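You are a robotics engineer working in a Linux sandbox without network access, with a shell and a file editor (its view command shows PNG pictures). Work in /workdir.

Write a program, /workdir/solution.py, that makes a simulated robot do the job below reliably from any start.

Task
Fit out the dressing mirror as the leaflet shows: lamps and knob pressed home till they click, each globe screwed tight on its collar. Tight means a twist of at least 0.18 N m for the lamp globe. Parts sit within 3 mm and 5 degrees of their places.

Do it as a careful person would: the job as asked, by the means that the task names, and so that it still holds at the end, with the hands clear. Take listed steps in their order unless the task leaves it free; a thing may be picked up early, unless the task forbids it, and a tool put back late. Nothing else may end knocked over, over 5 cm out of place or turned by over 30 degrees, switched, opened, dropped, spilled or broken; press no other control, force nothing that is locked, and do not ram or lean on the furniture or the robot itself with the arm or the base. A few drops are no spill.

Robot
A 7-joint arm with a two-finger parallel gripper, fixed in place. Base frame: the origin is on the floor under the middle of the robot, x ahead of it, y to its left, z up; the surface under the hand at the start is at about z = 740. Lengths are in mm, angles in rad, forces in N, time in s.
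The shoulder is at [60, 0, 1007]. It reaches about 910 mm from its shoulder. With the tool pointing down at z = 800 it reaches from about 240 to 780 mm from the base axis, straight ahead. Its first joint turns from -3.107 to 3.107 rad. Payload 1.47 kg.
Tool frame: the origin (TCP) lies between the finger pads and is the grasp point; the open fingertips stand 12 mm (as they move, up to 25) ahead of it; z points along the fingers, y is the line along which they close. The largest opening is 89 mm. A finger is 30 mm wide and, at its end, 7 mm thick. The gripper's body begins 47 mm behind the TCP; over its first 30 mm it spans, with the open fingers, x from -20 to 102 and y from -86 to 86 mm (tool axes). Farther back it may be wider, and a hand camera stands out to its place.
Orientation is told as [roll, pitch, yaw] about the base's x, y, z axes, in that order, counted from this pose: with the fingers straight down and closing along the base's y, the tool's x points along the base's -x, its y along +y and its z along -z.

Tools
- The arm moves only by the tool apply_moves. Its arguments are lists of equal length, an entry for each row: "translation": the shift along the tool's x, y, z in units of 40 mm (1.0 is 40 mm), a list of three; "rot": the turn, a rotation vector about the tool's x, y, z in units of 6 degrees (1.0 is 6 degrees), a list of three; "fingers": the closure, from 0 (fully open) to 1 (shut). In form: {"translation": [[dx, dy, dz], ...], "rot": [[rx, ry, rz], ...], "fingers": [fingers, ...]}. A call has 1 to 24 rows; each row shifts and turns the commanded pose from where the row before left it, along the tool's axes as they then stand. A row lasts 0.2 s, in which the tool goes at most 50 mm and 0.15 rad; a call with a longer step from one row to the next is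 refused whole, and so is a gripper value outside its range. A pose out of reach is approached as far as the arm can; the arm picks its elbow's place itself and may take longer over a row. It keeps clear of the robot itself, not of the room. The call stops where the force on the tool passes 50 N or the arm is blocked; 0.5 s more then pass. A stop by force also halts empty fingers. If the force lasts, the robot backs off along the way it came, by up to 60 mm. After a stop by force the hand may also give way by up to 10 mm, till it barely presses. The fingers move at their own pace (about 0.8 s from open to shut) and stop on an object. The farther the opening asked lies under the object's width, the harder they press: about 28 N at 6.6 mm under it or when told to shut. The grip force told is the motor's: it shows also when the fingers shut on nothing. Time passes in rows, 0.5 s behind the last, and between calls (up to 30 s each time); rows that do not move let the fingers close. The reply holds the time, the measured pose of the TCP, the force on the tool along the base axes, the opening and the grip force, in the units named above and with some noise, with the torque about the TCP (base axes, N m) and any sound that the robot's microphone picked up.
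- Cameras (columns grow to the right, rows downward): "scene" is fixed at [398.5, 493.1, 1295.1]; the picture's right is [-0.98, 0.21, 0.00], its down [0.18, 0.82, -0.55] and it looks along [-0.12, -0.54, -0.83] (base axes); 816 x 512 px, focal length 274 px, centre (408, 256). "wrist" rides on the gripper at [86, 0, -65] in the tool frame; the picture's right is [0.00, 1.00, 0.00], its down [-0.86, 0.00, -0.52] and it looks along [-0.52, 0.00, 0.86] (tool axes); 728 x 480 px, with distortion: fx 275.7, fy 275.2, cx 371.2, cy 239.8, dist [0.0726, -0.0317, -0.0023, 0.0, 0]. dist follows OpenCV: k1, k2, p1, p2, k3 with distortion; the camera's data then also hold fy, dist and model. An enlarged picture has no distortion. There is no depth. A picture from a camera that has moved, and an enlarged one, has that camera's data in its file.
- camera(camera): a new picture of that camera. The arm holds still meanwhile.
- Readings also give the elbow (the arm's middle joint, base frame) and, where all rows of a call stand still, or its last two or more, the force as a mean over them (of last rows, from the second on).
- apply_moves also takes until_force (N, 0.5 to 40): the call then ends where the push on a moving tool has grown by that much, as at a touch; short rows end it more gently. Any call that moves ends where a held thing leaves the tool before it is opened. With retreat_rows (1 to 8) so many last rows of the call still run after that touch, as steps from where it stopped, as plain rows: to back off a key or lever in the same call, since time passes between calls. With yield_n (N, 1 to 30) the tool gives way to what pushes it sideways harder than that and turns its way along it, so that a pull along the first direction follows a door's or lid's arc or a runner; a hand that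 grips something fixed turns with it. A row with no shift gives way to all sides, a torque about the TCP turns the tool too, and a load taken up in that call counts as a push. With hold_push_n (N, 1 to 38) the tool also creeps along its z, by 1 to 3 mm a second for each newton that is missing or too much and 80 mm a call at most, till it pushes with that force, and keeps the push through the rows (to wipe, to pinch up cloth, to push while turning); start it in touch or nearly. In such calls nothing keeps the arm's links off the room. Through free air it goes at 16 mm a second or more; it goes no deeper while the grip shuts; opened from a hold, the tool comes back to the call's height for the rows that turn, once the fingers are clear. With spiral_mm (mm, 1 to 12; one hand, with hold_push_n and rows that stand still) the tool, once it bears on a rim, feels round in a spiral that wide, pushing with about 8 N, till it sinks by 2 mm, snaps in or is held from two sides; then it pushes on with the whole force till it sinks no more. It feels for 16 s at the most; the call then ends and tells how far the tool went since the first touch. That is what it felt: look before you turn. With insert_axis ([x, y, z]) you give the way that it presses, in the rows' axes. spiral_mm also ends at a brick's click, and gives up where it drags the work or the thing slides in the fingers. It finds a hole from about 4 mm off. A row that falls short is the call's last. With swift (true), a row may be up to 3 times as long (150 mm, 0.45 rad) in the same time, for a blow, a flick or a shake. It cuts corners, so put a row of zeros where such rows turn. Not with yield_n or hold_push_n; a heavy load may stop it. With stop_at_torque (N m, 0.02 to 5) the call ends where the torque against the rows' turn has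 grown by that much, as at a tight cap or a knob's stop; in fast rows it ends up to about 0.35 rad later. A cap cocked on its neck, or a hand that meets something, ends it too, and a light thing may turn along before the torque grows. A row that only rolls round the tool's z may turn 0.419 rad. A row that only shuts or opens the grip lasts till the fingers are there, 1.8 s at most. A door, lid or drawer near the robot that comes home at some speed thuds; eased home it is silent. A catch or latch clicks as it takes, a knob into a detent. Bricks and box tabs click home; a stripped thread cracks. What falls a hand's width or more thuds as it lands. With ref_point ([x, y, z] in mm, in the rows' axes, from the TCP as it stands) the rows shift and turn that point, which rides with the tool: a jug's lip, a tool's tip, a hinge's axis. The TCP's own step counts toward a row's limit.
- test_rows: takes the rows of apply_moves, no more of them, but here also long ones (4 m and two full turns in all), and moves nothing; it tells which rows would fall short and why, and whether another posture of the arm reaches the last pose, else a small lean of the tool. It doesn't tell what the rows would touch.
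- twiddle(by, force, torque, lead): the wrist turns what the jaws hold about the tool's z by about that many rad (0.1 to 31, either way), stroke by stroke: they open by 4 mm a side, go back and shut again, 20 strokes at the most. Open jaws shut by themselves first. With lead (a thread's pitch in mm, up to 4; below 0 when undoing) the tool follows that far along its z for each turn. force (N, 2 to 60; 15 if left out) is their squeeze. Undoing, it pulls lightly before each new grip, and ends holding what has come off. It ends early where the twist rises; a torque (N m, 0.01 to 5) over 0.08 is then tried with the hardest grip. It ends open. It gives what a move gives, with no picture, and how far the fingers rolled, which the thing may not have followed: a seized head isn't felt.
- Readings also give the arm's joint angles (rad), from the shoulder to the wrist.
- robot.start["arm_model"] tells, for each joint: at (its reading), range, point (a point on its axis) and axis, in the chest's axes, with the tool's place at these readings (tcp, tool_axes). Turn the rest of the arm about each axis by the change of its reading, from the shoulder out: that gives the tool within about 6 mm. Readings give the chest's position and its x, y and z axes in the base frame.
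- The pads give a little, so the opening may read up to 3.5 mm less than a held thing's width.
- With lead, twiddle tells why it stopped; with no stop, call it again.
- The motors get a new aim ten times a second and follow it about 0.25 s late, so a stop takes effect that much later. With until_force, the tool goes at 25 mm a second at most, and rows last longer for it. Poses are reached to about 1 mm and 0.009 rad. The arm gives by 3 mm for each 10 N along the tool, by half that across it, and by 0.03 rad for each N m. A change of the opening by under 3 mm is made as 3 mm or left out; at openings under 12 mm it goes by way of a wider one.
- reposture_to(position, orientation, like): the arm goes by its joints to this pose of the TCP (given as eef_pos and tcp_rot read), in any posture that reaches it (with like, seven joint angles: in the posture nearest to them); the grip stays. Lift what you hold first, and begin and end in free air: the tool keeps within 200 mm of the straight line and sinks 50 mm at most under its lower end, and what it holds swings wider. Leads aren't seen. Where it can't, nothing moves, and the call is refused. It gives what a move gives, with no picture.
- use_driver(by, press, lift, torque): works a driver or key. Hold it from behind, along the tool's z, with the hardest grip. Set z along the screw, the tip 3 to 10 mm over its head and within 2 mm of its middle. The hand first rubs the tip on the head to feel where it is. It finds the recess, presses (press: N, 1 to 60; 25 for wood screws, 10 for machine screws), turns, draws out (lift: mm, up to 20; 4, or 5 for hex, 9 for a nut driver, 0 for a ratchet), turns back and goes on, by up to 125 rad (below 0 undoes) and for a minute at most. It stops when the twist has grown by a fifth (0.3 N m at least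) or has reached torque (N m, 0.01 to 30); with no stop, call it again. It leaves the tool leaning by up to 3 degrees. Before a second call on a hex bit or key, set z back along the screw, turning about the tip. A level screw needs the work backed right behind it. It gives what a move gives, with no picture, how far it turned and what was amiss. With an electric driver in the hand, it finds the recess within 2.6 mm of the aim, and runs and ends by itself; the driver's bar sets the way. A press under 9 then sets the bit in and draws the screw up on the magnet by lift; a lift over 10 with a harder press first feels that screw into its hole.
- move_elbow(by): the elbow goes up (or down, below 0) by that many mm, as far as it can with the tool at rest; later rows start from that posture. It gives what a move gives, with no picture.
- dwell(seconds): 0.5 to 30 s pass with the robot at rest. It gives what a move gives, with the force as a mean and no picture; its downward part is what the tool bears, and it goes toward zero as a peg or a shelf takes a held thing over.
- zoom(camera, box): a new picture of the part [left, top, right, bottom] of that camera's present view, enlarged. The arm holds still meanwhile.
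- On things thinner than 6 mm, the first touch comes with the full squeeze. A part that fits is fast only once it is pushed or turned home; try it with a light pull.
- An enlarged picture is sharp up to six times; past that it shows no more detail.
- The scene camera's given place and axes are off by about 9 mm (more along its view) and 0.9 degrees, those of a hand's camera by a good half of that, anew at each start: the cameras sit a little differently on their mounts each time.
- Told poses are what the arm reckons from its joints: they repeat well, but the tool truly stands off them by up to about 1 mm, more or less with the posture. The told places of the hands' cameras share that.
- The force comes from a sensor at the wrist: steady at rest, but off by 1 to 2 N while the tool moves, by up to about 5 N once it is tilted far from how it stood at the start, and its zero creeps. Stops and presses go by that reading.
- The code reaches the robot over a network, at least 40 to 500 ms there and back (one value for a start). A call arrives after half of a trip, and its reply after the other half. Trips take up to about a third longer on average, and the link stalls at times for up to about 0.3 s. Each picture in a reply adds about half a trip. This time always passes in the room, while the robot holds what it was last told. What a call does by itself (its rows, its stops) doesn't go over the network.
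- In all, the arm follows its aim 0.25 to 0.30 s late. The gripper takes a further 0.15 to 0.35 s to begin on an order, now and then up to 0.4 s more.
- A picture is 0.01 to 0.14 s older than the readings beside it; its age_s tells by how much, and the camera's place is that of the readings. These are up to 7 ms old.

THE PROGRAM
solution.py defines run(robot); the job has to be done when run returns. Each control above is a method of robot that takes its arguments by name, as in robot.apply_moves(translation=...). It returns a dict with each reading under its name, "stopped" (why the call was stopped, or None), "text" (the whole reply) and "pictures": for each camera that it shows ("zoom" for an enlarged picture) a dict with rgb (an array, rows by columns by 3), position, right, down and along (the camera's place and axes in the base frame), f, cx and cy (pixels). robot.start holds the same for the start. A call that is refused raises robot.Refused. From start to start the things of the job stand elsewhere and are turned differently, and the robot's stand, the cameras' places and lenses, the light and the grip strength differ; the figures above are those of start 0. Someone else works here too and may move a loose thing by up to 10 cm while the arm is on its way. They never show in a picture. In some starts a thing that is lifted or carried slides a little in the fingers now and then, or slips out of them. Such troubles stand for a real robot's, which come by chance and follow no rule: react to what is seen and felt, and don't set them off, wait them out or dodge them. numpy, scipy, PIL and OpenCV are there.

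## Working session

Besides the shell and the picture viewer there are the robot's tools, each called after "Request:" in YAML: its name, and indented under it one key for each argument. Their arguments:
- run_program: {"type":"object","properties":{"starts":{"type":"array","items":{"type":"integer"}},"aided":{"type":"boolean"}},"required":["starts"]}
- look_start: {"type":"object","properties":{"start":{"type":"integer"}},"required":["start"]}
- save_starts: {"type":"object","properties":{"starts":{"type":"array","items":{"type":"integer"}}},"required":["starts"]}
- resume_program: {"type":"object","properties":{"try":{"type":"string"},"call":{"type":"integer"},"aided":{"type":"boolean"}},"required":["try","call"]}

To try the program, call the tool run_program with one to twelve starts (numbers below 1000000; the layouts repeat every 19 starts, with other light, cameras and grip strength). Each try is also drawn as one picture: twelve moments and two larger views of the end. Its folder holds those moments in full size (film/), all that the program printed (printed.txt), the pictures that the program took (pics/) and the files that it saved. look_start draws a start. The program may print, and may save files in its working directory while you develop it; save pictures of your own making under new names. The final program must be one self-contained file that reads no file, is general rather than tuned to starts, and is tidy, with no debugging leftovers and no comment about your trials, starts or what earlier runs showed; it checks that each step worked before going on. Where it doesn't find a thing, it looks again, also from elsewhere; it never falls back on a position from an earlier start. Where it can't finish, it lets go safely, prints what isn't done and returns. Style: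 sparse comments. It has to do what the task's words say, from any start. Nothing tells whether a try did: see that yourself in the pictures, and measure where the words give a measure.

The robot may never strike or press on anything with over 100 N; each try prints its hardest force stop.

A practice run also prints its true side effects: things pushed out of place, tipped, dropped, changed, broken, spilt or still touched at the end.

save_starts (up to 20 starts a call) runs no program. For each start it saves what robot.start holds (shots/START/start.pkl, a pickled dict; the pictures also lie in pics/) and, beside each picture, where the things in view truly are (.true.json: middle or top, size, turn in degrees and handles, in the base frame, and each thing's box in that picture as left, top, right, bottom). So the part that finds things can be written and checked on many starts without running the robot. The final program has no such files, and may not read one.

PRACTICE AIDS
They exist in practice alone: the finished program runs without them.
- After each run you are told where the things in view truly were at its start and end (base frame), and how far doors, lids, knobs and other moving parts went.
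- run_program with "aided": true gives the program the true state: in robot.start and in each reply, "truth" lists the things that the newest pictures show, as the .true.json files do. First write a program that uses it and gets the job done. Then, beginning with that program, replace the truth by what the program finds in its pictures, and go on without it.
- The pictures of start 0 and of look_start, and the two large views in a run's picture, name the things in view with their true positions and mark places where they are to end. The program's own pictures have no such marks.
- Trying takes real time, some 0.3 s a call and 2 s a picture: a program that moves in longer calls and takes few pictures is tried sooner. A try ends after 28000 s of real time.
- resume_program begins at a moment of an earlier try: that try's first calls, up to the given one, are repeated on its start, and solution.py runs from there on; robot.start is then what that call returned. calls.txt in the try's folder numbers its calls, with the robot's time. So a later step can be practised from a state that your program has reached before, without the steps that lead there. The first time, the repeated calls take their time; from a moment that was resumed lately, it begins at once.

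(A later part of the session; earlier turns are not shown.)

```bash
cd /workdir; cat src/e_shape.py src/f_detect.py
```

```text
# ---------------------------------------------------------------- turned shapes


def circle(r, h, count):
    t = np.arange(count) * math.tau / count
    return np.stack([r * np.cos(t), r * np.sin(t), np.full(count, h)], 1), np.stack([-np.sin(t), np.cos(t), 0 * t], 1)


class Shape:
    """A turned part: a closed (radius, height) profile, and perhaps a clear ball about the origin."""

    def __init__(self, profile, ball=0.0, unseen=()):
        self.profile, self.ball, self.unseen = np.array(profile, float), ball, unseen
        self.size = max(ball, norm(self.profile).max())
        solid = np.zeros((700, 300), np.uint8)
        if len(profile) > 2:
            cv2.fillPoly(solid, [np.round((self.profile + [0, 35]) * 10).astype(np.int32)], 1)
        self.solid = cv2.erode(solid, np.ones((3, 3), np.uint8)) > 0
        arc = [ball * flat(a)[:2] for a in np.linspace(-1.57, 1.57, 12)] if ball else []
        self.points = np.vstack([np.zeros((1, 3))] + [
            circle(r, h, 1 + round(8 * r))[0] for line in (self.profile, arc) for a, b in zip(line, line[1:])
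            for r, h in np.linspace(a, b, 2 + int(1.3 * norm(b - a)))])

    def skin(self, p, axis, every=1):
        return p + self.points[::every] @ basis(axis).T

    def below(self, axis):
        """How far it reaches down from its origin."""
        return max(self.ball, (self.profile @ [norm(axis[:2]), -axis[2]]).max())

    def outline(self, p, axis, eye, pace=2.0):
        """Points and tangents of the edges that show from `eye`."""
        B = basis(axis)
        eye = (eye - p) @ B
        aside, pieces = norm(eye[:2]), []
        for i, ((r, h), (r2, h2)) in enumerate(zip(self.profile, np.roll(self.profile, -1, 0))):
            if r > 0 and i not in self.unseen:
                pieces.append(circle(r, h, max(12, round(math.tau * r / pace))))
            if r == r2 > 0 and h2 - h > 2.5 and aside > 1.2 * r:
                heights = np.linspace(h + 0.8, h2 - 0.8, max(2, round((h2 - h) / pace)))[:, None]
                for way in (-1, 1):
                    foot = r * flat(heading(eye) + way * math.acos(r / aside))
                    pieces.append((foot + heights * UP, 0 * heights + UP))
        if self.ball:
            share = self.ball / norm(eye)
            ring = circle(self.ball * math.sqrt(1 - share ** 2), self.ball * share, round(math.tau * self.ball / pace))
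            pieces.append([x @ basis(unit(eye)).T for x in ring])
        P, T = (np.vstack(x) for x in zip(*pieces))
        ray = P[:, None] + unit(eye - P)[:, None] * np.r_[0.5, 1, 1.5, 2:42:1.5][:, None]
        rows = np.clip(ray[..., 2] * 10 + 350.5, 0, 699).astype(int)
        columns = np.clip(norm(ray[..., :2]) * 10 + 0.5, 0, 299).astype(int)
        shows = ~self.solid[rows, columns].any(1)
        return p + P[shows] @ B.T, T[shows] @ B.T


CAPSULE = Shape([(0, -18.5), (5, -18.5), (6, -17.5), (6, -6.5), (8, -6.5), (8, 1.5), (8, 15.5), (5, 18.5), (0, 18.5)])
SHAPES = {
    "collar": Shape([(13.5, -4), (20, -4), (20, 3.6), (13.5, 4), (12.5, 3), (12.5, -3)], unseen=(0,)),
    "warm": CAPSULE,
    "daylight": CAPSULE,
    "globe": Shape([(13.2, -25.5), (15.5, -25.5), (15.5, -16.5), (12.4, -16.5), (12.4, -24.7)], ball=23.5),
    "knob": Shape([(0, 3), (3.3, 3), (3.3, -9), (13, -9), (13, 7.5), (11.5, 9), (0, 9)], unseen=(1,)),
    "cup": Shape([(6.5, -14), (12, -14), (12, 0), (6.5, 0)], unseen=(0,)),
}
BALL = Shape([(0, 0)], ball=23.5)
RING = Shape([(0, -4), (20, -4), (20, 3.6), (0, 3.6)])
SOCKET = Shape([(6.35, -10), (12, -10), (12, -1.2), (10.8, 0), (7.35, 0), (6.35, -1)], unseen=(0, 1))
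LIT_SOCKET = Shape([(0, -10), (12, -10), (12, -1.2), (10.8, 0), (8, 0), (8, 8), (8, 22), (5, 25), (0, 25)], unseen=(1,))
SPINDLE = Shape([(0, -12), (3, -12), (3, -1), (2, 0), (0, 0)], unseen=(1,))


def trace(view, shape, p, axis, pace=2.0):
    """A shape's edges: their points in space, their pixels and their normals in the picture."""
    P, T = shape.outline(p, axis, view.eye, pace)
    u = view.pixels(P)
    return P, u, unit(view.pixels(P + 0.1 * T) - u)[:, ::-1] * [1, -1]


def evenly(n):
    """Doubled-angle normals, weighted so that every edge direction counts alike."""
    doubled = np.stack([n[:, 0] ** 2 - n[:, 1] ** 2, 2 * n[:, 0] * n[:, 1]], 1)
    weight = 1 / (np.exp(3 * (doubled @ doubled.T - 1)).sum(1) + 1)
    return doubled * weight[:, None] / max(weight.sum(), 1e-9)


def shows(view, p, size=15):
    return view.inside(view.pixels(p), 0.6 * size * view.scale(p))


def support(views, shape, p, axis):
    """How well the pictures bear the shape's edges out, from about 0 to 1."""
    total, count = 0.0, 5
    for view in views:
        _, u, n = trace(view, shape, p, axis)
        shrink = max(1, round(view.scale(p) / 2.2))
        ok = view.inside(u)
        u = (u[ok] + 0.5) / shrink - 0.5 + grid([-0.6, 0, 0.6], [-0.6, 0, 0.6])[:, None]
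        total += ok.sum() * (sample(view.field(shrink), u) * evenly(n[ok])).sum((1, 2)).max()
        count += 0.5 * (ok.sum() + len(ok))
    return total / count


def scan(view, shape, p, axis, reach, least=None):
    """Slides the shape over the picture near p: the best (score, place), or all peaks over `least`."""
    _, u, n = trace(view, shape, p, axis, 1.6)
    shrink = max(1, round(view.scale(p) / 1.3))
    u = (u + 0.5) / shrink - 0.5
    span = math.ceil(reach * view.scale(p) / shrink)
    corner = np.floor(u.min(0)).astype(int) - 2
    size = np.ceil(u.max(0)).astype(int) - corner + 3
    if size.max() > 250:
        return []
    stamp = np.zeros((size[1], size[0], 2), np.float32)
    np.add.at(stamp, tuple(np.round(u - corner).astype(int).T[::-1]), evenly(n))
    shift = np.float32([[1, 0, span - corner[0]], [0, 1, span - corner[1]]])
    window = cv2.warpAffine(view.field(shrink), shift, tuple(map(int, size + 2 * span)), flags=cv2.INTER_NEAREST)
    score = blur(cv2.matchTemplate(window, stamp, cv2.TM_CCORR), 0.7)
    peaks = (score == cv2.dilate(score, np.ones((13, 13)))) & (score >= (score.max() if least is None else least))
    return [(score[i, j], view.ground(view.pixels(p) + (np.array([j, i]) - span) * shrink, p[2]))
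            for i, j in np.argwhere(peaks)[:12]]


def edges(view, u, n, reach):
    """The distance along each normal to the likeliest edge, and its weight."""
    steps = np.arange(-math.ceil(2 * reach) - 2, math.ceil(2 * reach) + 3) / 2
    line = u[:, None] + steps[:, None] * n[:, None]
    strip = sum(sample(view.log, line + k * n[:, None, ::-1] * [1, -1]) for k in (-1, 0, 1)) / 3
    slope, steps = norm(strip[:, 2:] - strip[:, :-2]), steps[2:-2]
    before, here, after = slope[:, :-2], slope[:, 1:-1], slope[:, 2:]
    merit = np.sqrt(here) * (here >= before) * (here > after) * np.exp(-(steps / reach) ** 2)
    best = np.arange(len(u)), merit.argmax(1)
    offset = steps[best[1]] + (before - after)[best] / np.minimum(4 * (before - 2 * here + after)[best], -1e-6)
    weight = np.minimum(here[best] / 0.06, 1) * (merit[best] > 0.1) * view.inside(u)
    return np.where(weight > 0, offset, 0), weight


def fit(views, shape, p, axis, free_tilt=False, height=0.02, reaches=(2.5, 2, 1.2, 0.8, 0.5, 0.4)):
    """Pulls a shape onto the edges in the pictures; `height` is the stiffness that keeps its z."""
    z = p[2]
    for reach in reaches:
        H = np.diag([1e-3, 1e-3, height, *[1.0 if free_tilt else 1e9] * 3])
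        g = np.r_[0, 0, height * (z - p[2]), 0, 0, 0]
        for view in views:
            P, u, n = trace(view, shape, p, axis, 1.2)
            scale = view.scale(p)
            offset, weight = edges(view, u, n, max(reach * scale, 1.2))
            shift = np.stack([((view.pixels(P + d) - u) * n).sum(1) for d in np.eye(3) / 10], 1) * 10 / scale
            J = np.hstack([shift, np.cross(P - p, shift)])
            weight = weight * min(scale / 4, 1) ** 2 / (1 + (offset / max(0.5 * reach * scale, 0.7)) ** 2)
            H += J.T @ (J * weight[:, None])
            g += J.T @ (weight * offset / scale)
        step = np.linalg.solve(H, g)
        step /= max(1, norm(step[:3]) / 3, norm(step[3:]) / 0.2)
        p, axis = p + step[:3], turn(step[3:]) @ axis
    return p, axis


# ---------------------------------------------------------------- loose parts

LAMPS = ("warm", "daylight")
CORNERS = np.array([[-1, -1], [1, -1], [1, 1], [-1, 1]])
USUAL_SUPPORT = {"collar": 0.62, "warm": 0.36, "daylight": 0.36, "globe": 0.42, "knob": 0.62, "cup": 0.68}
CREDIBLE = 0.68


def fan(*rings):
    return [leaning(angle * DEG, i * math.tau / count) for angle, count in rings for i in range(count)]


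EVERY_WAY = fan(*((angle, max(1, round(30 * math.sin(angle * DEG)))) for angle in range(0, 181, 12)))
LAMP_AXES = fan((0, 1), (90, 24), (65, 12), (115, 12))
AXES = {
    "collar": fan((0, 1), (20, 8)),
    "warm": LAMP_AXES,
    "daylight": LAMP_AXES,
    "globe": fan((0, 1), (20, 6), (78, 24), (100, 22), (121, 20), (140, 15), (159, 10), (180, 1)),
    "knob": fan((0, 1), (22, 6), (90, 16), (180, 1)),
    "cup": [UP],
}


@dataclass(eq=False)
class Part:
    kind: str
    p: np.ndarray
    axis: np.ndarray
    score: float = 1.0
    failed: tuple = ()

    @property
    def shape(self):
        return SHAPES[self.kind]

    @property
    def bottom(self):
        return self.p[2] - self.shape.below(self.axis)

    def spine(self):
        """Points along its middle, and its thickness round them."""
        if self.kind in LAMPS:
            return self.p + np.linspace(-12, 12, 5)[:, None] * self.axis, 8
        return self.p[None], {"collar": 20, "globe": 24, "knob": 13, "cup": 12}[self.kind]

    def overlaps(self, other):
        (a, ra), (b, rb) = self.spine(), other.spine()
        if "cup" in (self.kind, other.kind) and any(x.kind in LAMPS and tilt(x.axis) < 0.5 for x in (self, other)):
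            return False
        return norm(a[:, None] - b).min() < max(ra, rb) + 0.25 * min(ra, rb)


def warmth(log):
    return log[..., 0] - log[..., 2]


def tint(view, p, axis):
    """How much warmer a lamp's head looks than its white band."""
    side = unit(np.cross(axis, view.eye - p))
    front = np.cross(side, axis)
    ring = np.array([front * math.cos(a) + side * math.sin(a) for a in np.linspace(-0.9, 0.9, 7)]) * 8
    head, band = (np.median(warmth(sample(view.log, view.pixels(p + ring + np.array(heights)[:, None, None] * axis))))
                  for heights in ((5, 9, 13, 17), (-4, -2.5, -1)))
    return head - band


def glow(view, p):
    """The share of a ball's rim that looks a little warmer inside than outside, as glass does on the bare table."""
    across = basis(unit(view.eye - p)).T
    inside, outside = (warmth(sample(view.log, view.pixels(p + circle(r, 0, 24)[0] @ across))) for r in (17, 28))
    return (np.abs(inside - outside - 0.15) < 0.07).mean()


def likeness(views, kind, p, axis):
    """About 1 for a part that is really there."""
    score = support(views, SHAPES[kind], p, axis) / USUAL_SUPPORT[kind]
    if kind == "globe":
        score *= np.clip(max(support(views, BALL, p, axis) / 0.33, glow(views[0], p) / 0.7), 0.3, 1.1)
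    if kind in LAMPS:
        share = max(tint(view, p, axis) / (0.7 if kind == "warm" else -0.25) for view in views)
        score *= np.clip(share, 0.3 + 0.5 * (tilt(axis) < 0.3), 1)
    return score


def best_views(world, views, p, size):
    def coarseness(view):
        cut = 1 - view.inside(view.pixels(p + circle(1.2 * size, 0, 12)[0])).mean()
        return norm(view.eye - p) / view.f * (1 + 4 * cut)

    return sorted((view for view in views if shows(view, p, size) and not world.hides(p, view.eye)), key=coarseness)[:4]


def guess_poses(view, shape, p, axes, reach, count, head=0):
    """Rough poses near p: one with the first axis, and the likeliest with the others."""
    def ranked(axes):
        found = [(score, q, axis) for axis in axes for score, q in scan(view, shape, p - head * axis, axis, reach)]
        return sorted(found, key=lambda guess: -guess[0])

    finer = [ranked(fan((0, 1), (5.5, 6)) @ basis(axis).T)[0] for _, _, axis in ranked(axes[1:])[:2 * count]]
    guesses = ranked(axes[:1])[:1] + sorted(finer, key=lambda guess: -guess[0])[:count]
    return [(view.eye + unit(q - view.eye) * norm(p - view.eye), axis) for _, q, axis in guesses]


def fit_part(world, views, lead, kind, p, axis):
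    """Fits a part, first in the leading picture, and scores it by its looks and by how well it is borne."""
    shape, free = SHAPES[kind], kind != "cup"
    p, axis = fit([lead], shape, p, axis, free, 1, (2.5, 1.5, 1))
    levels = world.levels(p, shape.size)
    p = max((lead.ground(lead.pixels(p), level + shape.below(axis)) for level in levels),
            key=lambda q: support(views, shape, q, axis))
    part = Part(kind, *fit(views, shape, p, axis, free, 1, (2, 1.5, 1, 0.7, 0.5, 0.4)))
    skin = shape.skin(part.p, part.axis, 23)
    sunk = (world.ground(skin, -2) - skin[:, 2]).max()
    afloat = min(abs(part.bottom - level) for level in levels)
    part.score = likeness(views, kind, part.p, part.axis) - 0.06 * max(max(sunk, afloat) - 3, 0)
    return part


def settle(world, views, kind, p, reach, axes=None, head=0):
    """The best fitting part of that kind whose middle, or the point `head` up its axis, is near p."""
    views, fits = best_views(world, views, p, SHAPES[kind].size), []
    for lead in views[:3 if kind in LAMPS else 1]:
        guesses = guess_poses(lead, SHAPES[kind], p, axes or AXES[kind], reach, 3 if kind in LAMPS + ("globe",) else 2, head)
        fits += [fit_part(world, views, lead, kind, *guess) for guess in guesses]
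        if any(part.score > 0.85 for part in fits):
            break
    return max(fits, key=lambda part: part.score, default=None)


def resettle(world, views, part):
    """A known part as the pictures show it now."""
    found = settle(world, views, part.kind, part.p, 5, [part.axis])
    if found and found.score < 0.95:
        other = settle(world, views, part.kind, part.p, 5, EVERY_WAY if part.kind == "globe" else None)
        if other and other.score > found.score + 0.1:
            return other
    return found


def hints(world, view, allowed):
    """Places in one picture that are worth a closer fit: (strength, kind, place)."""
    found = []
    for u in grid(np.arange(60, view.size[0], 121), np.arange(60, view.size[1], 120)):
        spots = [p for p in view.ground(u + 50 * CORNERS, BOARD) if allowed(p)]
        if spots:
            level = max(np.median(world.ground(np.array(spots))), BOARD - 2)
            for kind, shape, rise in (("collar", SHAPES["collar"], 4), ("globe", SHAPES["globe"], 25.5),
                                      ("globe", BALL, 20), ("knob", SHAPES["knob"], 9), ("cup", SHAPES["cup"], 16)):
                p = view.ground(u, level + rise)
                found += [(score / USUAL_SUPPORT[kind], kind, q)
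                          for score, q in scan(view, shape, p, UP, 64 / view.scale(p), 0.2)]
    shade = warmth(view.log - world.white)
    glassy = cv2.medianBlur((np.abs(blur(shade, 1.5) - 0.1) < 0.055).astype(np.uint8), 11) > 0
    for kind, mask, size in (("warm", shade > 1.05, 9), ("daylight", shade < -0.25, 9), ("globe", glassy, 23)):
        depth = cv2.distanceTransform((mask & (view.blind == 0)).astype(np.uint8), cv2.DIST_L2, 5)
        for row, column in np.argwhere((depth == cv2.dilate(depth, np.ones((15, 15)))) & (depth > 2.5)):
            level = world.ground(view.ground([column, row], 756))
            p = view.ground([column, row], level + size)
            if (0.55 if kind == "globe" else 0.28) < depth[row, column] / view.scale(p) / size < 1.2:
                found.append((0.5 + view.log[row, column].max() / 50, kind, p))
    return found


def find_parts(world, views, allowed, known=()):
    """The known parts, and others that the pictures show where `allowed` holds, likeliest first."""
    tried, parts = [(part.kind, part.p) for part in world.fitted_parts()], list(known)
    for _, kind, p in sorted((h for view in views for h in hints(world, view, allowed)), key=lambda h: -h[0]):
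        if not allowed(p) or any(k == kind and norm(q - p) < 6 for k, q in tried):
            continue
        if any(x.score > 0.9 and norm(x.spine()[0] - p).min() < 0.8 * x.spine()[1]
               and x.shape.size >= SHAPES[kind].size - 4 for x in parts):
            continue
        tried.append((kind, p))
        part = settle(world, views, kind, p, 9, head=10 * (kind in LAMPS))
        if part and part.score > CREDIBLE and not world.mimics(part):
            parts.append(part)
    kept = []
    for part in sorted(parts, key=lambda x: -x.score - 0.1 * (x in known) + 0.25 * (x.kind == "knob")):
        if not any(part.overlaps(other) for other in kept):
            kept.append(part)
    return kept
```

```bash
cd /workdir; cat src/g_world.py src/h_plan.py
```

```text
# ---------------------------------------------------------------- the table

MAP = Sheet((-400, -900), (1000, 900), 2)
BOARD_HALF = (124, 100.5)
TABLE_HUE = np.array([-0.051, 0, 0.005])


def disc(r):
    y, x = np.mgrid[-int(r):int(r) + 1, -int(r):int(r) + 1]
    return (np.hypot(x, y) <= r + 0.01).astype(np.uint8)


def opened(mask, r):
    return cv2.morphologyEx(mask.astype(np.uint8), cv2.MORPH_OPEN, disc(r)) > 0


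def patches(mask, least):
    """Outer contours of at least so many cells, largest first."""
    contours = cv2.findContours(mask.astype(np.uint8), cv2.RETR_EXTERNAL, cv2.CHAIN_APPROX_NONE)[0]
    return [c[:, 0] for c in sorted(contours, key=cv2.contourArea, reverse=True) if cv2.contourArea(c) > least]


def hull(shape, points):
    corners = cv2.convexHull(np.round(points).astype(np.int32))
    return cv2.fillConvexPoly(np.zeros(shape, np.uint8), corners, 1) > 0


def commonest_grey(colours):
    bins = np.arange(-0.25, 0.25, 0.004)
    counts = np.histogram2d(*(colours - colours[:, 1:2])[:, ::2].T, [bins, bins])[0]
    red, blue = np.unravel_index(blur(counts, 2.5).argmax(), counts.shape)
    return np.array([bins[red] + 0.002, 0, bins[blue] + 0.002])


def board_along(points):
    """The board that most of a contour follows."""
    def gaps(x):
        return (np.abs((points - x[:2]) @ turn(x[2] * UP)[:2, :2]) - BOARD_HALF).max(1) + 0.5

    middle = (points.min(0) + points.max(0)) / 2
    fits = [least_squares(gaps, np.r_[middle + shift, angle], loss="cauchy", f_scale=2, x_scale=[1, 1, 0.005])
            for angle in np.arange(0, 180, 15) * DEG for shift in 12 * CORNERS]
    x = min(fits, key=lambda result: result.cost).x
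    return Slab(at_height(x, BOARD), x[2], BOARD_HALF)


class World:
    def __init__(self):
        self.frame = None
        self.boards, self.parts = [], []
        self.fitted = [[] for _ in SEATS]
        self.white = np.zeros(3)
        self.top = np.zeros(MAP.shape, bool)
        self.tall = np.full(MAP.shape, RIM + 45, np.float32)

    def seat(self, number, z):
        return self.frame.point(SEATS[number], z)

    def mark(self, number):
        """What shows at a seat: a shape and the height of its origin."""
        kinds = self.fitted[number]
        if "globe" in kinds:
            return SHAPES["globe"], SEATED["globe"]
        return (SPINDLE, SHAFT_TOP) if number == SHAFT else (LIT_SOCKET if len(kinds) > 1 else SOCKET, RIM)

    def stock(self, kind):
        return [part for part in self.parts if part.kind == kind and len(part.failed) < 5]

    def fitted_parts(self):
        return [Part(kind, self.seat(i, SEATED[kind]), UP) for i, kinds in enumerate(self.fitted) for kind in kinds]

    def mimics(self, part):
        """Whether a find is more likely a socket, or something already fitted, than a loose part."""
        if part.kind == "cup" and self.ground(part.p) != BOARD:
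            return True
        sockets = [Part("cup", self.seat(i, DECK + 9), UP) for i in range(SHAFT)] if part.kind == "knob" else []
        return any(part.overlaps(other) for other in sockets + self.fitted_parts()
                   if part.kind not in LAMPS or other.kind != "collar")

    def ground(self, points, margin=0.0):
        z = np.full(points.shape[:-1], TABLE)
        for slab in self.boards + [self.frame] * (self.frame is not None):
            z = np.where(slab.covers(points, margin), slab.centre[2], z)
        return z

    def levels(self, p, size):
        """The heights that a thing near p may rest on."""
        levels = set(self.ground(p + circle(size, 0, 12)[0]))
        if min(norm(self.seat(i, p[2]) - p) for i in range(len(SEATS))) < size + 12:
            levels |= {DECK + 6, DECK + 12, RIM}
        return levels

    def hides(self, p, eye):
        """Whether the frame stands between a point beside it and the eye."""
        edge = p + (eye - p) * max(DECK - p[2], 0) / (eye[2] - p[2])
        return self.frame.covers(edge, 2) and not self.frame.covers(p)

    def may_hold(self, p):
        cells = MAP.cells(p + circle(22, 0, 8)[0])
        return sample(self.top.view(np.uint8), cells).any() and not (sample(self.tall, cells) > 0).all()

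    def chart(self, views):
        """Maps the bare table, the boards on it and whatever else stands there."""
        places = MAP.points(0)
        frame = self.frame.covers(places, 6)
        near = self.frame.covers(places, 260) & ~frame
        unfolded = [(blur(image, 1), covered) for image, covered in (MAP.unfold(view, TABLE) for view in views)]
        self.white = commonest_grey(np.vstack([image[covered & near] for image, covered in unfolded])) - TABLE_HUE
        bare, lit, wood, seen = (np.zeros(MAP.shape, np.float32) for _ in range(4))
        for view, (image, covered) in zip(views, unfolded):
            image = image - self.white
            grey_green = covered & (np.abs(warmth(image) + 0.11) < 0.12) & (image @ [-1, 2, -1] > 0.025)
            bare += grey_green
            lit += grey_green & (image[..., 1] > np.percentile(view.log[..., 1], 85) - 0.45)
            image, covered = MAP.unfold(view, BOARD)
            wood += covered & (warmth(image - self.white) > 0.3)
            seen += covered
        bare, lit = (opened(x & ~frame, 3) for x in (bare > 0, lit > 0.3 * seen))
        whole = patches(cv2.dilate((lit | frame).astype(np.uint8), disc(6)), 0)[0]
        self.top = cv2.erode(hull(MAP.shape, whole).astype(np.uint8), disc(6)) > 0
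        wood = opened((wood > 0.4 * seen) & self.top & ~frame, 2)
        self.boards = [board_along(MAP.low + rim * MAP.cell) for rim in patches(wood, 3000)
                       if wood[hull(MAP.shape, rim)].mean() > 0.5 and radius(MAP.point(rim.mean(0), 0)) < 800]
        known = bare | frame | (self.ground(places) > TABLE)
        outward = places - at_height(SHOULDER, 0)
        distance = norm(outward)
        behind = (distance > 680) & (unit(outward) @ flat(bearing(self.frame.centre)) > 0.8)
        sector = (np.arctan2(outward[..., 1], outward[..., 0]) / DEG + 180).astype(int) % 360
        self.tall[:] = 0
        for rim in patches(opened((self.top | behind) & (seen > 0) & ~known, 8), 2200):
            patch = hull(MAP.shape, np.vstack([rim, rim + 100 * unit(outward[rim[:, 1], rim[:, 0], :2])])) & ~known
            front = np.full(360, np.inf)
            np.minimum.at(front, sector[patch], distance[patch])
            depth = distance[patch] - minimum_filter1d(front, 7)[sector[patch]]
            self.tall[patch] = TABLE + np.minimum(25 + 2.2 * depth, 260)
        self.top &= seen > 0

    def relief(self, sheet, skip=None):
        """The height of everything known, cell by cell."""
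        places = sheet.points(0)
        heights = np.maximum(sample(self.tall, MAP.cells(places)), self.ground(places, 0.3)).astype(np.float32)
        things = [(part.shape, part.p, part.axis) for part in self.parts + self.fitted_parts() if part is not skip]
        if self.frame:
            things += [(SOCKET, self.seat(i, RIM), UP) for i in range(SHAFT)] + [(SPINDLE, self.seat(SHAFT, SHAFT_TOP), UP)]
        for shape, p, axis in things:
            if (sheet.cells(p) > -30).all() and (sheet.cells(p) < np.array(sheet.shape[::-1]) + 30).all():
                points = shape.skin(p, axis, 1 if sheet.cell < 2 else 5)
                np.maximum.at(heights, sheet.index(points), points[:, 2])
        return heights


# ---------------------------------------------------------------- planning

PITCHES = np.array([0, -12, 12, -25, 25, 38, -35, 50, 60]) * DEG
SEATING_PITCH = {"collar": (-26, 40), "warm": (-26, 67), "daylight": (-26, 67), "globe": (-15, 27), "knob": (-26, 40)}
LAYING_PITCH = (-36, 63)
HOVER = 45.0
REGRASP = 12.0


def box(low, high, pace):
    """Points on the faces of a box."""
    points = grid(*(np.linspace(a, b, 1 + math.ceil((b - a) / pace)) for a, b in zip(low, high)))
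    return points[((points == low) | (points == high)).any(1)]


FINGER = box((-15, 0, 0), (15, 7, 15), 5)
FINGER = np.vstack([FINGER[(FINGER[:, 2] < 15) | (np.abs(FINGER[:, 0]) == 15)], grid([-15, 0, 15], [0, 7], np.arange(20, 66, 7))])
BODY = np.vstack([box((-38, -86, -100), (38, 86, -47), 18), box((38, -48, -95), (102, 48, -54), 18),
                  box((-70, -50, -175), (60, 50, -110), 25)] + [circle(r, z, 36)[0] for r, z in ((110, -205), (131, -247))])


def fingers(opening):
    x, y, back = FINGER.T
    y = opening / 2 + y * (1 + back / 14)
    return np.vstack([np.stack([x, way * y, tip(opening) - back], 1) for way in (-1, 1)])


class Relief:
    """Heights of the surroundings, widened by a margin."""

    def __init__(self, sheet, heights, margin):
        self.sheet, self.heights = sheet, cv2.dilate(heights, disc(margin / sheet.cell))

    def depth(self, points):
        """How far the deepest of the points lies under the surface."""
        return (self.heights[self.sheet.index(points)] - points[..., 2]).max(-1)


def skyline(world, margin, skip=None):
    sheet = Sheet((-400, -900), (1100, 1000), 4)
    return Relief(sheet, world.relief(sheet, skip), margin)


def close_ups(world, p, margins, skip=None):
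    sheet = Sheet(p - 110, p + 110, 0.75)
    heights = world.relief(sheet, skip)
    return [Relief(sheet, heights, margin) for margin in margins]


def strain(p, R, rises=(0, HOVER)):
    """How awkward it is for the arm to come down to a pose; infinite out of reach."""
    return 0.3 * max(min(postures(p + rise * UP, R)[1], default=np.inf) for rise in rises)


def lifted(p, R, excess):
    """The nearest place over p, within reach if that can be, where the hand is well clear of everything."""
    places = [p - inward * flat(bearing(p)) for inward in (0, 20, 40, 70, 100)]
    places = [q + max(excess(q, R) + 25, 0) * UP for q in places]
    return next((q for q in places if len(postures(q, R)[0])), places[0])


def upright_pitch(axis):
    """The pitch of the hand that stands an axis, given in tool axes, upright."""
    return math.atan2(axis[0], -axis[2])


def aligned(axis, goal):
    across = np.cross(axis, goal)
    return turn(unit(across) * math.atan2(norm(across), axis @ goal))


def regrasps(kind, axis, slack=0):
    """How often a part that is held with this axis has to be laid down and taken anew."""
    pitch = upright_pitch(axis) / DEG
    low, high = SEATING_PITCH[kind]
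    if abs(axis[1]) < 0.2 and low - slack <= pitch <= high + slack:
        return 0
    gap = abs(wrap((pitch - np.mean(LAYING_PITCH)) * DEG)) / DEG - np.ptp(LAYING_PITCH) / 2
    return 1 if kind in LAMPS or (gap <= 0 and abs(axis[1]) < 0.2) else 2 + max(gap - 78, 0) / 30


def bare_pin(held, width):
    """How much of a held lamp's lower end stands clear of the fingers, for many places of its middle."""
    edge = np.linspace(-15, 15, 21)
    x, back = np.r_[edge, 0 * edge - 15, 0 * edge + 15], np.r_[0 * edge, edge + 15, edge + 15]
    offsets = np.stack([x, 0 * x + width / 2, tip(width) - back], 1) - held.p[..., None, :]
    along = offsets @ held.axis
    return np.where(norm(offsets) ** 2 - along ** 2 < 14 ** 2, along, 99).min(-1) + held.shape.below(UP)


def flanks(part, R):
    """Where each of the two fingers would touch a part, in tool axes from its middle."""
    points = part.shape.skin(0, part.axis) @ R
    slack = 1.0 if part.kind == "globe" else 0.2
    sides = [points[y > y.max() - slack] for y in (-points[:, 1], points[:, 1])]
    return np.array([side[np.linspace(0, len(side) - 1, 14).astype(int)] for side in sides])


@dataclass
class Grasp:
    cost: float
    p: np.ndarray
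    R: np.ndarray
    width: float
    opening: float

    def above(self, rise):
        way = UP - self.R[2, 1] * self.R[:, 1]
        return self.p + rise * way / way[2]


def attitudes(part):
    """Hand axes in which the fingers can close on a part, each with its cost."""
    slant, facing = tilt(part.axis), heading(part.axis)
    square, all_round = [facing, facing + math.pi], list(np.arange(36) * 10 * DEG)
    if part.kind == "globe":
        sides = square + [side for side in all_round if abs(part.axis @ flat(side + math.pi / 2)) < 0.3]
        found = [(hand(side, pitch), 0) for side in sides for pitch in PITCHES]
    elif slant < 30 * DEG or slant > 150 * DEG:
        base = aligned(UP, part.axis * np.sign(part.axis[2]))
        found = [(base @ hand(side, pitch), 0) for side in square + all_round for pitch in PITCHES]
    else:
        found = [(hand(side, pitch), 0) for side in square for pitch in [math.pi / 2 - slant - 25 * DEG, *PITCHES]]
        for skew in np.array([0, -15, 15, -28, 28, -40, 40]) * DEG if part.kind in LAMPS else []:
            base = aligned(flat(facing), part.axis)
            found += [(base @ hand(side + math.pi / 2 + skew, pitch), 2 + 8 * skew ** 2) for side in square for pitch in PITCHES]
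    for R, cost in found:
        cost += REGRASP * regrasps(part.kind, part.axis @ R) + 2 * R[2, 0] ** 2 + 25 * R[2, 1] ** 2
        cost += 40 * (part.axis @ R[:, 1]) ** 2 * (part.kind == "globe")
        yield R, cost + 4 * sum(norm(rotvec(R.T @ failed)) < 0.3 for failed in part.failed)


def plan_grasp(world, part, like=None):
    """The best way to take a part, or None."""
    around = skyline(world, 12, part)
    rooms = list(zip((5.0, 3.5, 2.2, 1.5), close_ups(world, part.p, (5, 2.5, 1.1, 0), part), (0, 1, 3, 7)))
    options = [(cost + (0 if like is None else 3 * min(norm(rotvec(like.T @ R)), 1)), R) for R, cost in attitudes(part)]
    best = Grasp(np.inf, part.p, DOWN, 0, 0)
    for base, R in sorted(options, key=lambda option: option[0]):
        if base >= best.cost:
            break
        axis, contact = part.axis @ R, flanks(part, R)
        low, high = contact[..., 1].min(), contact[..., 1].max()
        width = high - low
        middle = part.p + R @ [0, (low + high) / 2, 6 - tip(width)]
        base += strain(middle, R)
        if base >= best.cost:
            continue
        way = unit(UP - R[2, 1] * R[:, 1])
        row = middle + np.arange(-26, 26.1, 1.5)[:, None] * np.cross(R[:, 1], way)
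        floor = np.maximum(around.depth(row[:, None] + BODY @ R.T) + 6, -14)
        for gap, room, penalty in rooms:
            if base + penalty >= best.cost:
                break
            swept = np.vstack([fingers(width + 2 * gap), fingers(width)]) @ R.T
            rise = np.maximum(room.depth(row[:, None] + swept) + 1.5, floor)
            places = row[:, None] + (rise[:, None] + [0, 1, 2, 4, 6, 8, 10, 13])[..., None] * way / way[2]
            held = Part(part.kind, (part.p - places) @ R, axis)
            touch = held.p[..., None, None, :] + contact
            inside = np.minimum(15 - np.abs(touch[..., 0]), tip(width) - touch[..., 2])
            share = np.clip(inside / 2, 0, 1).mean(-1).min(-1)
            cost = base + penalty + 5 * (1 - share) + 20 * np.maximum(0.5 - share, 0) + np.where(share < 0.25, np.inf, 0)
            cost += (held.p[..., 0] / (20 if part.kind in LAMPS else 6)) ** 2 + 0.02 * inside.mean((-1, -2))
            if part.kind in LAMPS and not regrasps(part.kind, axis):
                pin = bare_pin(held, width)
                cost += np.where(pin < (14 if tilt(part.axis) < 0.5 else 6.5), REGRASP + 1, 0.5 * np.maximum(9 - pin, 0))
            i = np.unravel_index(cost.argmin(), cost.shape)
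            if cost[i] < best.cost and strain(places[i], R) < np.inf:
                best = Grasp(cost[i], places[i], R, width, width + 2 * gap)
    return best if best.cost < np.inf else None


def shortfall(around, room, p, R, width):
    """How far the hand has to stay above a pose, and be able to open there."""
    swept = np.vstack([fingers(width), fingers(width + 10)])
    return max(0, room.depth(p + swept @ R.T) + 1, around.depth(p + BODY @ R.T) + 6)


def plan_seating(world, held, width, goal, like=None):
    """The hand's pose that brings a held part upright to `goal`, or as near above it as there is room; or None."""
    around, (room,) = skyline(world, 12), close_ups(world, goal, (1,))
    sides = np.arange(24) * 15 * DEG if like is None else [heading(like[:, 0])]
    poses = []
    for side in sides:
        R = hand(side, upright_pitch(held.axis))
        R = aligned(R @ held.axis, UP) @ R
        p = goal - R @ held.p
        rise = shortfall(around, room, p, R, width)
        crowding = max(0, around.depth(p + BODY @ R.T) + 25) / 10
        drawn_back = min(strain(p - 45 * flat(side), R, (70,)), 4)
        wound_up = max(wrap(bearing(p) - side) - 0.4, 0) * (held.kind == "globe")
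        poses.append((strain(p, R, (0, 80)) + drawn_back + rise + crowding + wound_up, p + rise * UP, R))
    cost, p, R = min(poses, key=lambda pose: pose[0])
    return (p, R) if cost < np.inf else None


def unrest(kind, axis):
    """The cost of laying a part down with this axis."""
    slant = tilt(axis) / DEG
    if kind in LAMPS:
        return 4 * max(abs(slant - 90) - 2, 0)
    if kind == "globe":
        return min(2 * slant, REGRASP + max(slant - 78, 0) / 8 + 2 * max(78 - slant, 0))
    return min(2 * slant, REGRASP + 3 * abs(slant - 90), 2 * REGRASP + 3 * (180 - slant))


def free_spots(world, near):
    """Level, roomy places within easy reach, best first."""
    heights = world.relief(MAP)
    rough = (cv2.dilate(heights, disc(2)) - cv2.erode(heights, disc(2)) > 1) | (heights > BOARD + 1) | ~world.top
    room = cv2.distanceTransform((~rough).astype(np.uint8), cv2.DIST_L2, 5) * MAP.cell
    rim = cv2.distanceTransform(world.top.astype(np.uint8), cv2.DIST_L2, 5) * MAP.cell
    places = MAP.points(0)
    merit = (np.minimum(room, 75) + 0.5 * np.minimum(rim, 130) - ((radius(places) - 520) / 22) ** 2
             - 0.03 * norm(places - at_height(near, 0)) - 1000 * (room < 28))
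    spots = []
    while len(spots) < 3 and merit.max() > -500:
        cell = np.unravel_index(merit.argmax(), merit.shape)
        spots.append(at_height(places[cell], heights[cell]))
        merit[norm(places - places[cell]) < 70] = -1000
    return spots


def plan_laying(world, held, width, near, like=None):
    """The hand's pose that lays a held part on a free spot, well placed for the next grasp; or None."""
    axis = unit(held.axis * [1, 0, 1]) if abs(held.axis[1]) < 0.3 else held.axis
    hull_points = np.vstack([fingers(width), BODY]) - held.p

    def harm(pitch):
        R = hand(0, pitch)
        drop = -(hull_points @ R[2]).min() - held.shape.below(R @ axis)
        return unrest(held.kind, R @ axis) + pitch ** 2 + 1.5 * max(drop, 0)

    pitch = min(np.arange(*LAYING_PITCH, 0.5) * DEG, key=harm)
    around, poses = skyline(world, 12), []
    for rank, spot in enumerate(free_spots(world, near if like is None else like[0])):
        room, = close_ups(world, spot, (4,))
        for side in np.arange(12) * 30 * DEG if like is None else [heading(like[1][:, 0])]:
            R = hand(side, pitch)
            if tilt(R @ held.axis) < 20 * DEG and held.kind not in LAMPS:
                R = aligned(R @ held.axis, UP) @ R
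            part = Part(held.kind, spot + (held.shape.below(R @ held.axis) + 0.3) * UP, R @ held.axis)
            p = part.p - R @ held.p
            rise = shortfall(around, room, p, R, width)
            detour = 0.7 * rank if like is None else norm(p - like[0]) / 10
            poses.append((strain(p, R) + rise + rise ** 2 / 4 + detour, p + rise * UP, R, part))
    poses = sorted((pose for pose in poses if pose[0] < np.inf), key=lambda pose: pose[0])[:16]

    def total(pose):
        grasp = plan_grasp(world, pose[3])
        return pose[0] + (grasp.cost if grasp else 100)

    if poses and like is None and tilt(poses[0][3].axis) > 20 * DEG:
        poses.sort(key=total)
    return poses[0][1:3] if poses else None
```

```bash
cd /workdir; cat dev/debug.py t0.py sm.sh lg.sh ed.py crops.py; ls runs | tail -30
```

```text
import pickle, time, os
np.set_printoptions(precision=1, suppress=True, linewidth=250)
DBG = dict(n=0, crops=[], job=None, t0=time.time(), truth=[], views={})
def fmt(x):
    if isinstance(x, (float, np.floating)): return '%.2f' % x
    if isinstance(x, list): return '[' + ' '.join(fmt(y) for y in x) + ']'
    if isinstance(x, Part): return '%s%s t%.0f' % (x.kind, x.p, tilt(x.axis) / DEG)
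    return str(x)
def note(*a):
    print('%4.0f #%d' % (DBG['job'].arm.last['clock'] if DBG['job'] else 0, DBG['n']), *[fmt(x) for x in a], file=open('log.txt', 'a'), flush=True)
def debug_view(job, view, reply):
    DBG['n'] += 1; DBG['job'] = job; DBG['truth'] = reply.get('truth') or []
    view.number = DBG['n']
    if SAVE_VIEWS:
        pic = reply['pictures']['zoom']; os.makedirs('v', exist_ok=True)
        pickle.dump(dict(pic, tp=job.arm.p, tR=job.arm.R, width=job.arm.width, mount=job.arm.mount.copy(), truth=DBG['truth'], held=job.held and (job.held.kind, job.held.p, job.held.axis)), open('v/%03d.pkl' % DBG['n'], 'wb'))
def truth_gap(kind, p):
    T = [t for t in DBG['truth'] if kind in t['name'] and norm(p - t['centre']) < 15]
    return [(np.round(p - t['centre'], 1), t['tilt']) for t in T[:1]]
def debug_fit(job, view, x, tag):
    if x is None: return note(tag, 'no fit')
    if isinstance(x, Part):
        if tag == 'hover': note(tag, x, x.score, likeness([view], x.kind, x.p, x.axis), *truth_gap(x.kind, x.p))
        x = x.shape, x.p, x.axis
    sh, p, ax = x; k = 200 / (3.2 * max(sh.size, 16) * view.scale(p))
    im = cv2.resize(view.rgb, None, fx=k, fy=k, interpolation=cv2.INTER_AREA if k < 1 else cv2.INTER_CUBIC)
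    for a, b in (view.pixels(sh.outline(p, ax, view.eye, 1.0)[0]) + .5) * k - .5:
        if 0 <= a < im.shape[1] - 1 and 0 <= b < im.shape[0] - 1: im[int(round(b)), int(round(a))] = (0, 255, 0)
    u = (view.pixels(p) + .5) * k
    im = cv2.getRectSubPix(im, (200, 200), (float(np.round(u[0])) - .5, float(np.round(u[1])) - .5))
    cv2.putText(im, '%d %s' % (DBG['n'], tag), (2, 12), 0, 0.45, (255, 0, 0), 1)
    os.makedirs('c', exist_ok=True); cv2.imwrite('c/%03d_%s.png' % (DBG['n'], tag), im[:, :, ::-1])
def debug_stock(job, views, known):
    new = [x for x in job.world.parts if x not in known]; lost = [x for x in known if x not in job.world.parts]
    if new or lost: note('stock +', *['%s(%d,%d,%d t%d %.2f)' % (x.kind, *x.p, tilt(x.axis) / DEG, x.score) for x in new if x.kind != 'cup' or known], '-', *lost)
def debug_trouble(job):
    note('  at', job.arm.p, job.arm.width, job.arm.last['stopped'], job.arm.last['text'][-160:].replace('\n', ' | ') if job.arm.last['stopped'] else '')
def debug_skip(job, kind, number):
    if kind in job.world.fitted[number]: return True
    DBG['step'] = kind + str(number)
    note('=====', kind, number, 'real %.0f' % (time.time() - DBG['t0']))
    w = job.world
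    state = dict(clock=job.arm.last['clock'], mount=job.arm.mount, fitted=w.fitted, white=w.white, top=np.packbits(w.top), tall=w.tall.astype(np.uint16), closure=job.arm.closure,
                 slabs=[(s.centre, s.yaw, s.half) for s in [w.frame] + w.boards], parts=[(x.kind, x.p, x.axis, x.score) for x in w.parts])
    import zlib; os.makedirs('s', exist_ok=True); open('s/%s%d.z' % (kind, number), 'wb').write(zlib.compress(pickle.dumps(state)))
    if ONLY is not None and (kind, number) not in ONLY: return True
def load_state(w, state):
    w.fitted, w.white, w.tall = state['fitted'], state['white'], state['tall'].astype(np.float32)
    w.top = np.unpackbits(state['top'])[:w.top.size].reshape(w.top.shape) > 0
    w.frame, *w.boards = [Slab(*s) for s in state['slabs']]; w.parts = [Part(*x) for x in state['parts']]
def debug_resume(job):
    DBG['job'] = job
    if DROPS: job.arm.robot = Butterfingers(job.arm.robot)
    if not STATE: return False
    import zlib, base64; state = pickle.loads(zlib.decompress(base64.b64decode(STATE)))
    load_state(job.world, state); job.arm.mount[:] = state['mount']; job.arm.closure = state['closure']
    job.arm.read(job.arm.last); job.arm.aim = job.arm.p, job.arm.R
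    return True
def debug_end(job):
    note('end', 'real %.0f' % (time.time() - DBG['t0']))
def debug_reply(reply):
    import traceback
    s = str(reply.get('stopped') or ''); heard = str(reply.get('heard') or '')
    if (s and 'as much as was asked' not in s and 'torque asked' not in s) or (heard and heard != 'snap') or norm(reply['wrist_force']) > 48:
        note('STOP', s[:150], heard, reply['eef_pos'], reply['wrist_force'], reply['width'], [f'{f.name}:{f.lineno}' for f in traceback.extract_stack()[-7:-2]])
class Butterfingers:
    def __init__(s, robot): s.robot = robot; s.count = {}
    def __getattr__(s, n): return getattr(s.robot, n)
    def reposture_to(s, **k):
        reply = s.robot.reposture_to(**k); job = DBG['job']; step = DBG.get('step')
        if job.held and step in DROPS and not s.count.get(step):
            over = job.world.frame.covers(np.array(reply['eef_pos']), 60)
            if over == DROPS[step] or over:
                s.count[step] = 1; z = [[0, 0, 0]]
                s.robot.apply_moves(translation=z, rot=z, fingers=[max(0, 1 - (job.arm.width + 8) / 89)])
                reply = dict(s.robot.apply_moves(translation=z, rot=z, fingers=[1]), stopped='test: the held thing left the tool')
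        return reply
import pickle,json,glob,time,sys,os
np_mods='a_base b_arm c_view d_frame e_shape f_detect g_world h_plan i_job'.split()
exec(''.join(open(f'src/{n}.py').read() for n in np_mods if os.path.exists(f'src/{n}.py')))
np.set_printoptions(precision=2, suppress=True, linewidth=170)
def save(n, ims, cols=2, size=(728, 480)):
    ims = [cv2.resize(i['rgb'] if isinstance(i, dict) else i, size, interpolation=cv2.INTER_AREA) for i in ims]
    while len(ims) % cols: ims.append(ims[0]*0)
    cv2.imwrite(n, np.vstack([np.hstack(ims[i:i+cols]) for i in range(0, len(ims), cols)])[:, :, ::-1])
RUNS={0:'018',2:'018',5:'019',9:'019',12:'019',13:'019',16:'019',4:'019'}
def data(s): return pickle.load(open(f'runs/{RUNS[s]}_start{s}/views.pkl','rb'))
def start(s): return pickle.load(open(f'shots/{s}/start.pkl','rb'))
def overlay(v, items, k=1, im=None):
    im = cv2.resize(v.rgb, None, fx=k, fy=k, interpolation=cv2.INTER_CUBIC) if im is None else im
    for sh,p,ax,*lab in items:
        for x,y in (v.pixels(sh.outline(p,ax,v.eye,0.7)[0])+.5)*k-.5:
            if 0<=x<im.shape[1]-1 and 0<=y<im.shape[0]-1: im[int(round(y)),int(round(x))]=(0,255,0)
        if lab:
            u=v.pixels(p)*k; cv2.putText(im,lab[0],(int(u[0])-20,int(u[1])),0,0.45,(255,0,0),1)
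    return im
def crop(v, sh, p, ax, size=200, lab=''):
    k=size/(2.6*sh.size*v.scale(p)); im=overlay(v,[(sh,p,ax)],k); u=(v.pixels(p)+.5)*k
    im=cv2.getRectSubPix(im,(size,size),(float(u[0]),float(u[1]))); cv2.putText(im,lab,(2,12),0,0.45,(255,0,0),1); return im
def truth(L):
    T={}
    for v in L:
        for t in v['truth']: T[(t['name'],tuple(t['centre']))]=t
    return list(T.values())
def calib(s, verbose=False, use=None):
    L=data(s); mount=np.zeros(7); V=[View(v,mount) for v in L]
    fr,q=spot_frame(V[0]); use=use or (range(5) if s in (5,12) else range(len(V)))
    for reach in (20,6):
        S=sight_sockets([V[i] for i in use],fr,[(SOCKET,RIM)]*6,reach); fr,m=adjust(fr,S,mount)
    if verbose: print(s,round(q,2),fr.centre,round(fr.yaw/DEG-90,1),[(t['centre'],t['yaw']) for t in L[0]['truth'] if 'frame' in t['name']],mount,len(m),np.percentile(m,[50,90,100]))
    return L,V,fr,mount

def world(s):
    L,V,fr,mount=calib(s); W=World(); W.frame=fr; W.chart(V[:4]+V[8:]); return L,V,W
import zlib
exec(open('dev/debug.py').read().replace('np.set_printoptions','#'))
def note(*a): print(*[fmt(x) for x in a])
SAVE_VIEWS=False
def debug_fit(*a): pass
class Rb:
    Refused=Exception
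    def __init__(s,n): s.start=start(n%19)
def state(run,name):
    S=pickle.loads(zlib.decompress(open(f'runs/{run}/s/{name}.z','rb').read())); job=Job(Rb(int(run.split('start')[1]))); load_state(job.world,S); job.arm.mount[:]=S['mount']; return job
def view(run,n,mount=None):
    d=pickle.load(open(f'runs/{run}/v/{n:03d}.pkl','rb')); v=View(d,d['mount'] if mount is None else mount); v.d=d
    for finger in np.split(fingers(d['width']), 2): v.blind |= hull(v.blind.shape, v.pixels(d['tp'] + finger @ d['tR'].T))
    return v
def relief_picture(W,name='my/o.png'):
    h=W.relief(MAP); im=cv2.applyColorMap(np.clip((h-735)*2,0,255).astype(np.uint8),cv2.COLORMAP_TURBO); im[~W.top]//=2
    im=np.ascontiguousarray(im.transpose(1,0,2)[::-1,::-1]); cv2.imwrite(name,im); return im
#!/bin/bash
# compact summary of a run's log
python3 - "$@" <<'P'
import sys,re
for r in sys.argv[1:]:
    print('#####',r); out=''
    for l in open(f'/workdir/runs/{r}/log.txt'):
        w=l.split()
        if len(w)<3 or not w[1].startswith('#'): continue
        k=w[2]; rest=' '.join(w[3:])
        if k=='=====': out+=f'\n{w[0]}s {w[1]} {w[3]}{w[4]}:'
        elif k=='grasp': out+=' g(t%.0f c%.0f p%.0f)'%tuple(float(x) for x in re.search(r'\] (\S+) cost (\S+) pitch (\S+)',l).groups())
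        elif k=='TROUBLE': out+=f' !!{w[1]} {rest[:60]}!!'
        elif k=='REFUSED': out+=' REF'
        elif k=='lay': out+=' lay'+('*' if w[3]=='True' else '')
        elif k=='touch': out+=' touch'+rest
        elif k=='gone': out+=' gone-'+w[3]
        elif k=='frame' and out: out+=' frame'
        elif k=='insert': m=re.search(r'room (\S+) depth (\S+)',l); out+=' ins%.0f/%.0f'%(float(m[2]),float(m[1]))+('*' if 'True' in l else '')
        elif k=='wobble': out+=' WB%.0f'%float(w[4])
        elif k=='spiral': out+=' SP%.0f'%float(w[4])
        elif k=='press': out+=' P'+w[3]+('' if 'snap' in l else '-NOSNAP')
        elif k=='inspect': out+=' i%.2f@%d'%(float(w[4]),float(w[5]))
        elif k=='seat': out+=' s'+w[-1][1:]+(lambda d:'(%.1f)'%d if d>1.2 else '')(sum(float(x)**2 for x in re.search(r'\[(.*)\]',l)[1].split())**.5)
        elif k=='twiddle': out+=' tw'+re.search(r"rolled': ([^,]*)",l)[1][:5]
        elif k=='end': out+='\n'+l.strip()
        elif k.isupper(): out+=' '+k
    print(out)
P
#!/bin/bash
# lg.sh run from-pattern [n]
awk -v p="$2" 'index($0,p){f=1} f' runs/$1/log.txt | sed 's/the force on the tool changed by as much as was asked; the commanded pose now lies on the row.s line, as far along as the tool got/F/; s/the commanded pose is now the measured one//; s/array//' | cut -c1-${4:-190} | head -${3:-80}
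class F:
    def __init__(s, n): s.n = f'/workdir/src/{n}.py'; s.t = open(s.n).read()
    def r(s, a, b):
        assert s.t.count(a) == 1, (s.t.count(a), a); s.t = s.t.replace(a, b); return s
    def between(s, a, z, b):
        assert s.t.count(a) == 1, (s.t.count(a), a); i = s.t.index(a); j = s.t.index(z, i + 1) if z else len(s.t); s.t = s.t[:i] + b + s.t[j:]; return s
    def w(s): open(s.n, 'w').write(s.t)
import sys, glob, cv2, numpy as np
d, pat = sys.argv[1], sys.argv[2] if len(sys.argv) > 2 else ''
lo, hi = (int(sys.argv[3]), int(sys.argv[4])) if len(sys.argv) > 4 else (0, 999)
F = [f for f in sorted(glob.glob(f'runs/{d}/c/*{pat}*.png')) if lo <= int(f.split('/')[-1][:3]) <= hi][:40]
I = [cv2.imread(f) for f in F]; n = min(8, len(I))
while len(I) % n: I.append(I[0] * 0)
cv2.imwrite('my/o.png', np.vstack([np.hstack(I[i:i + n]) for i in range(0, len(I), n)]))
031_start1
032_start4
033_start4
034_start4
035_start10
035_start11
035_start7
035_start8
036_start7
037_start7
038_start14
038_start15
038_start17
038_start18
041_start1
041_start17
041_start18
041_start4
042_start21
042_start25
042_start28
042_start31
042_start32
042_start35
042_start36
043_start36
044_start38
044_start41
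044_start46
044_start53
```

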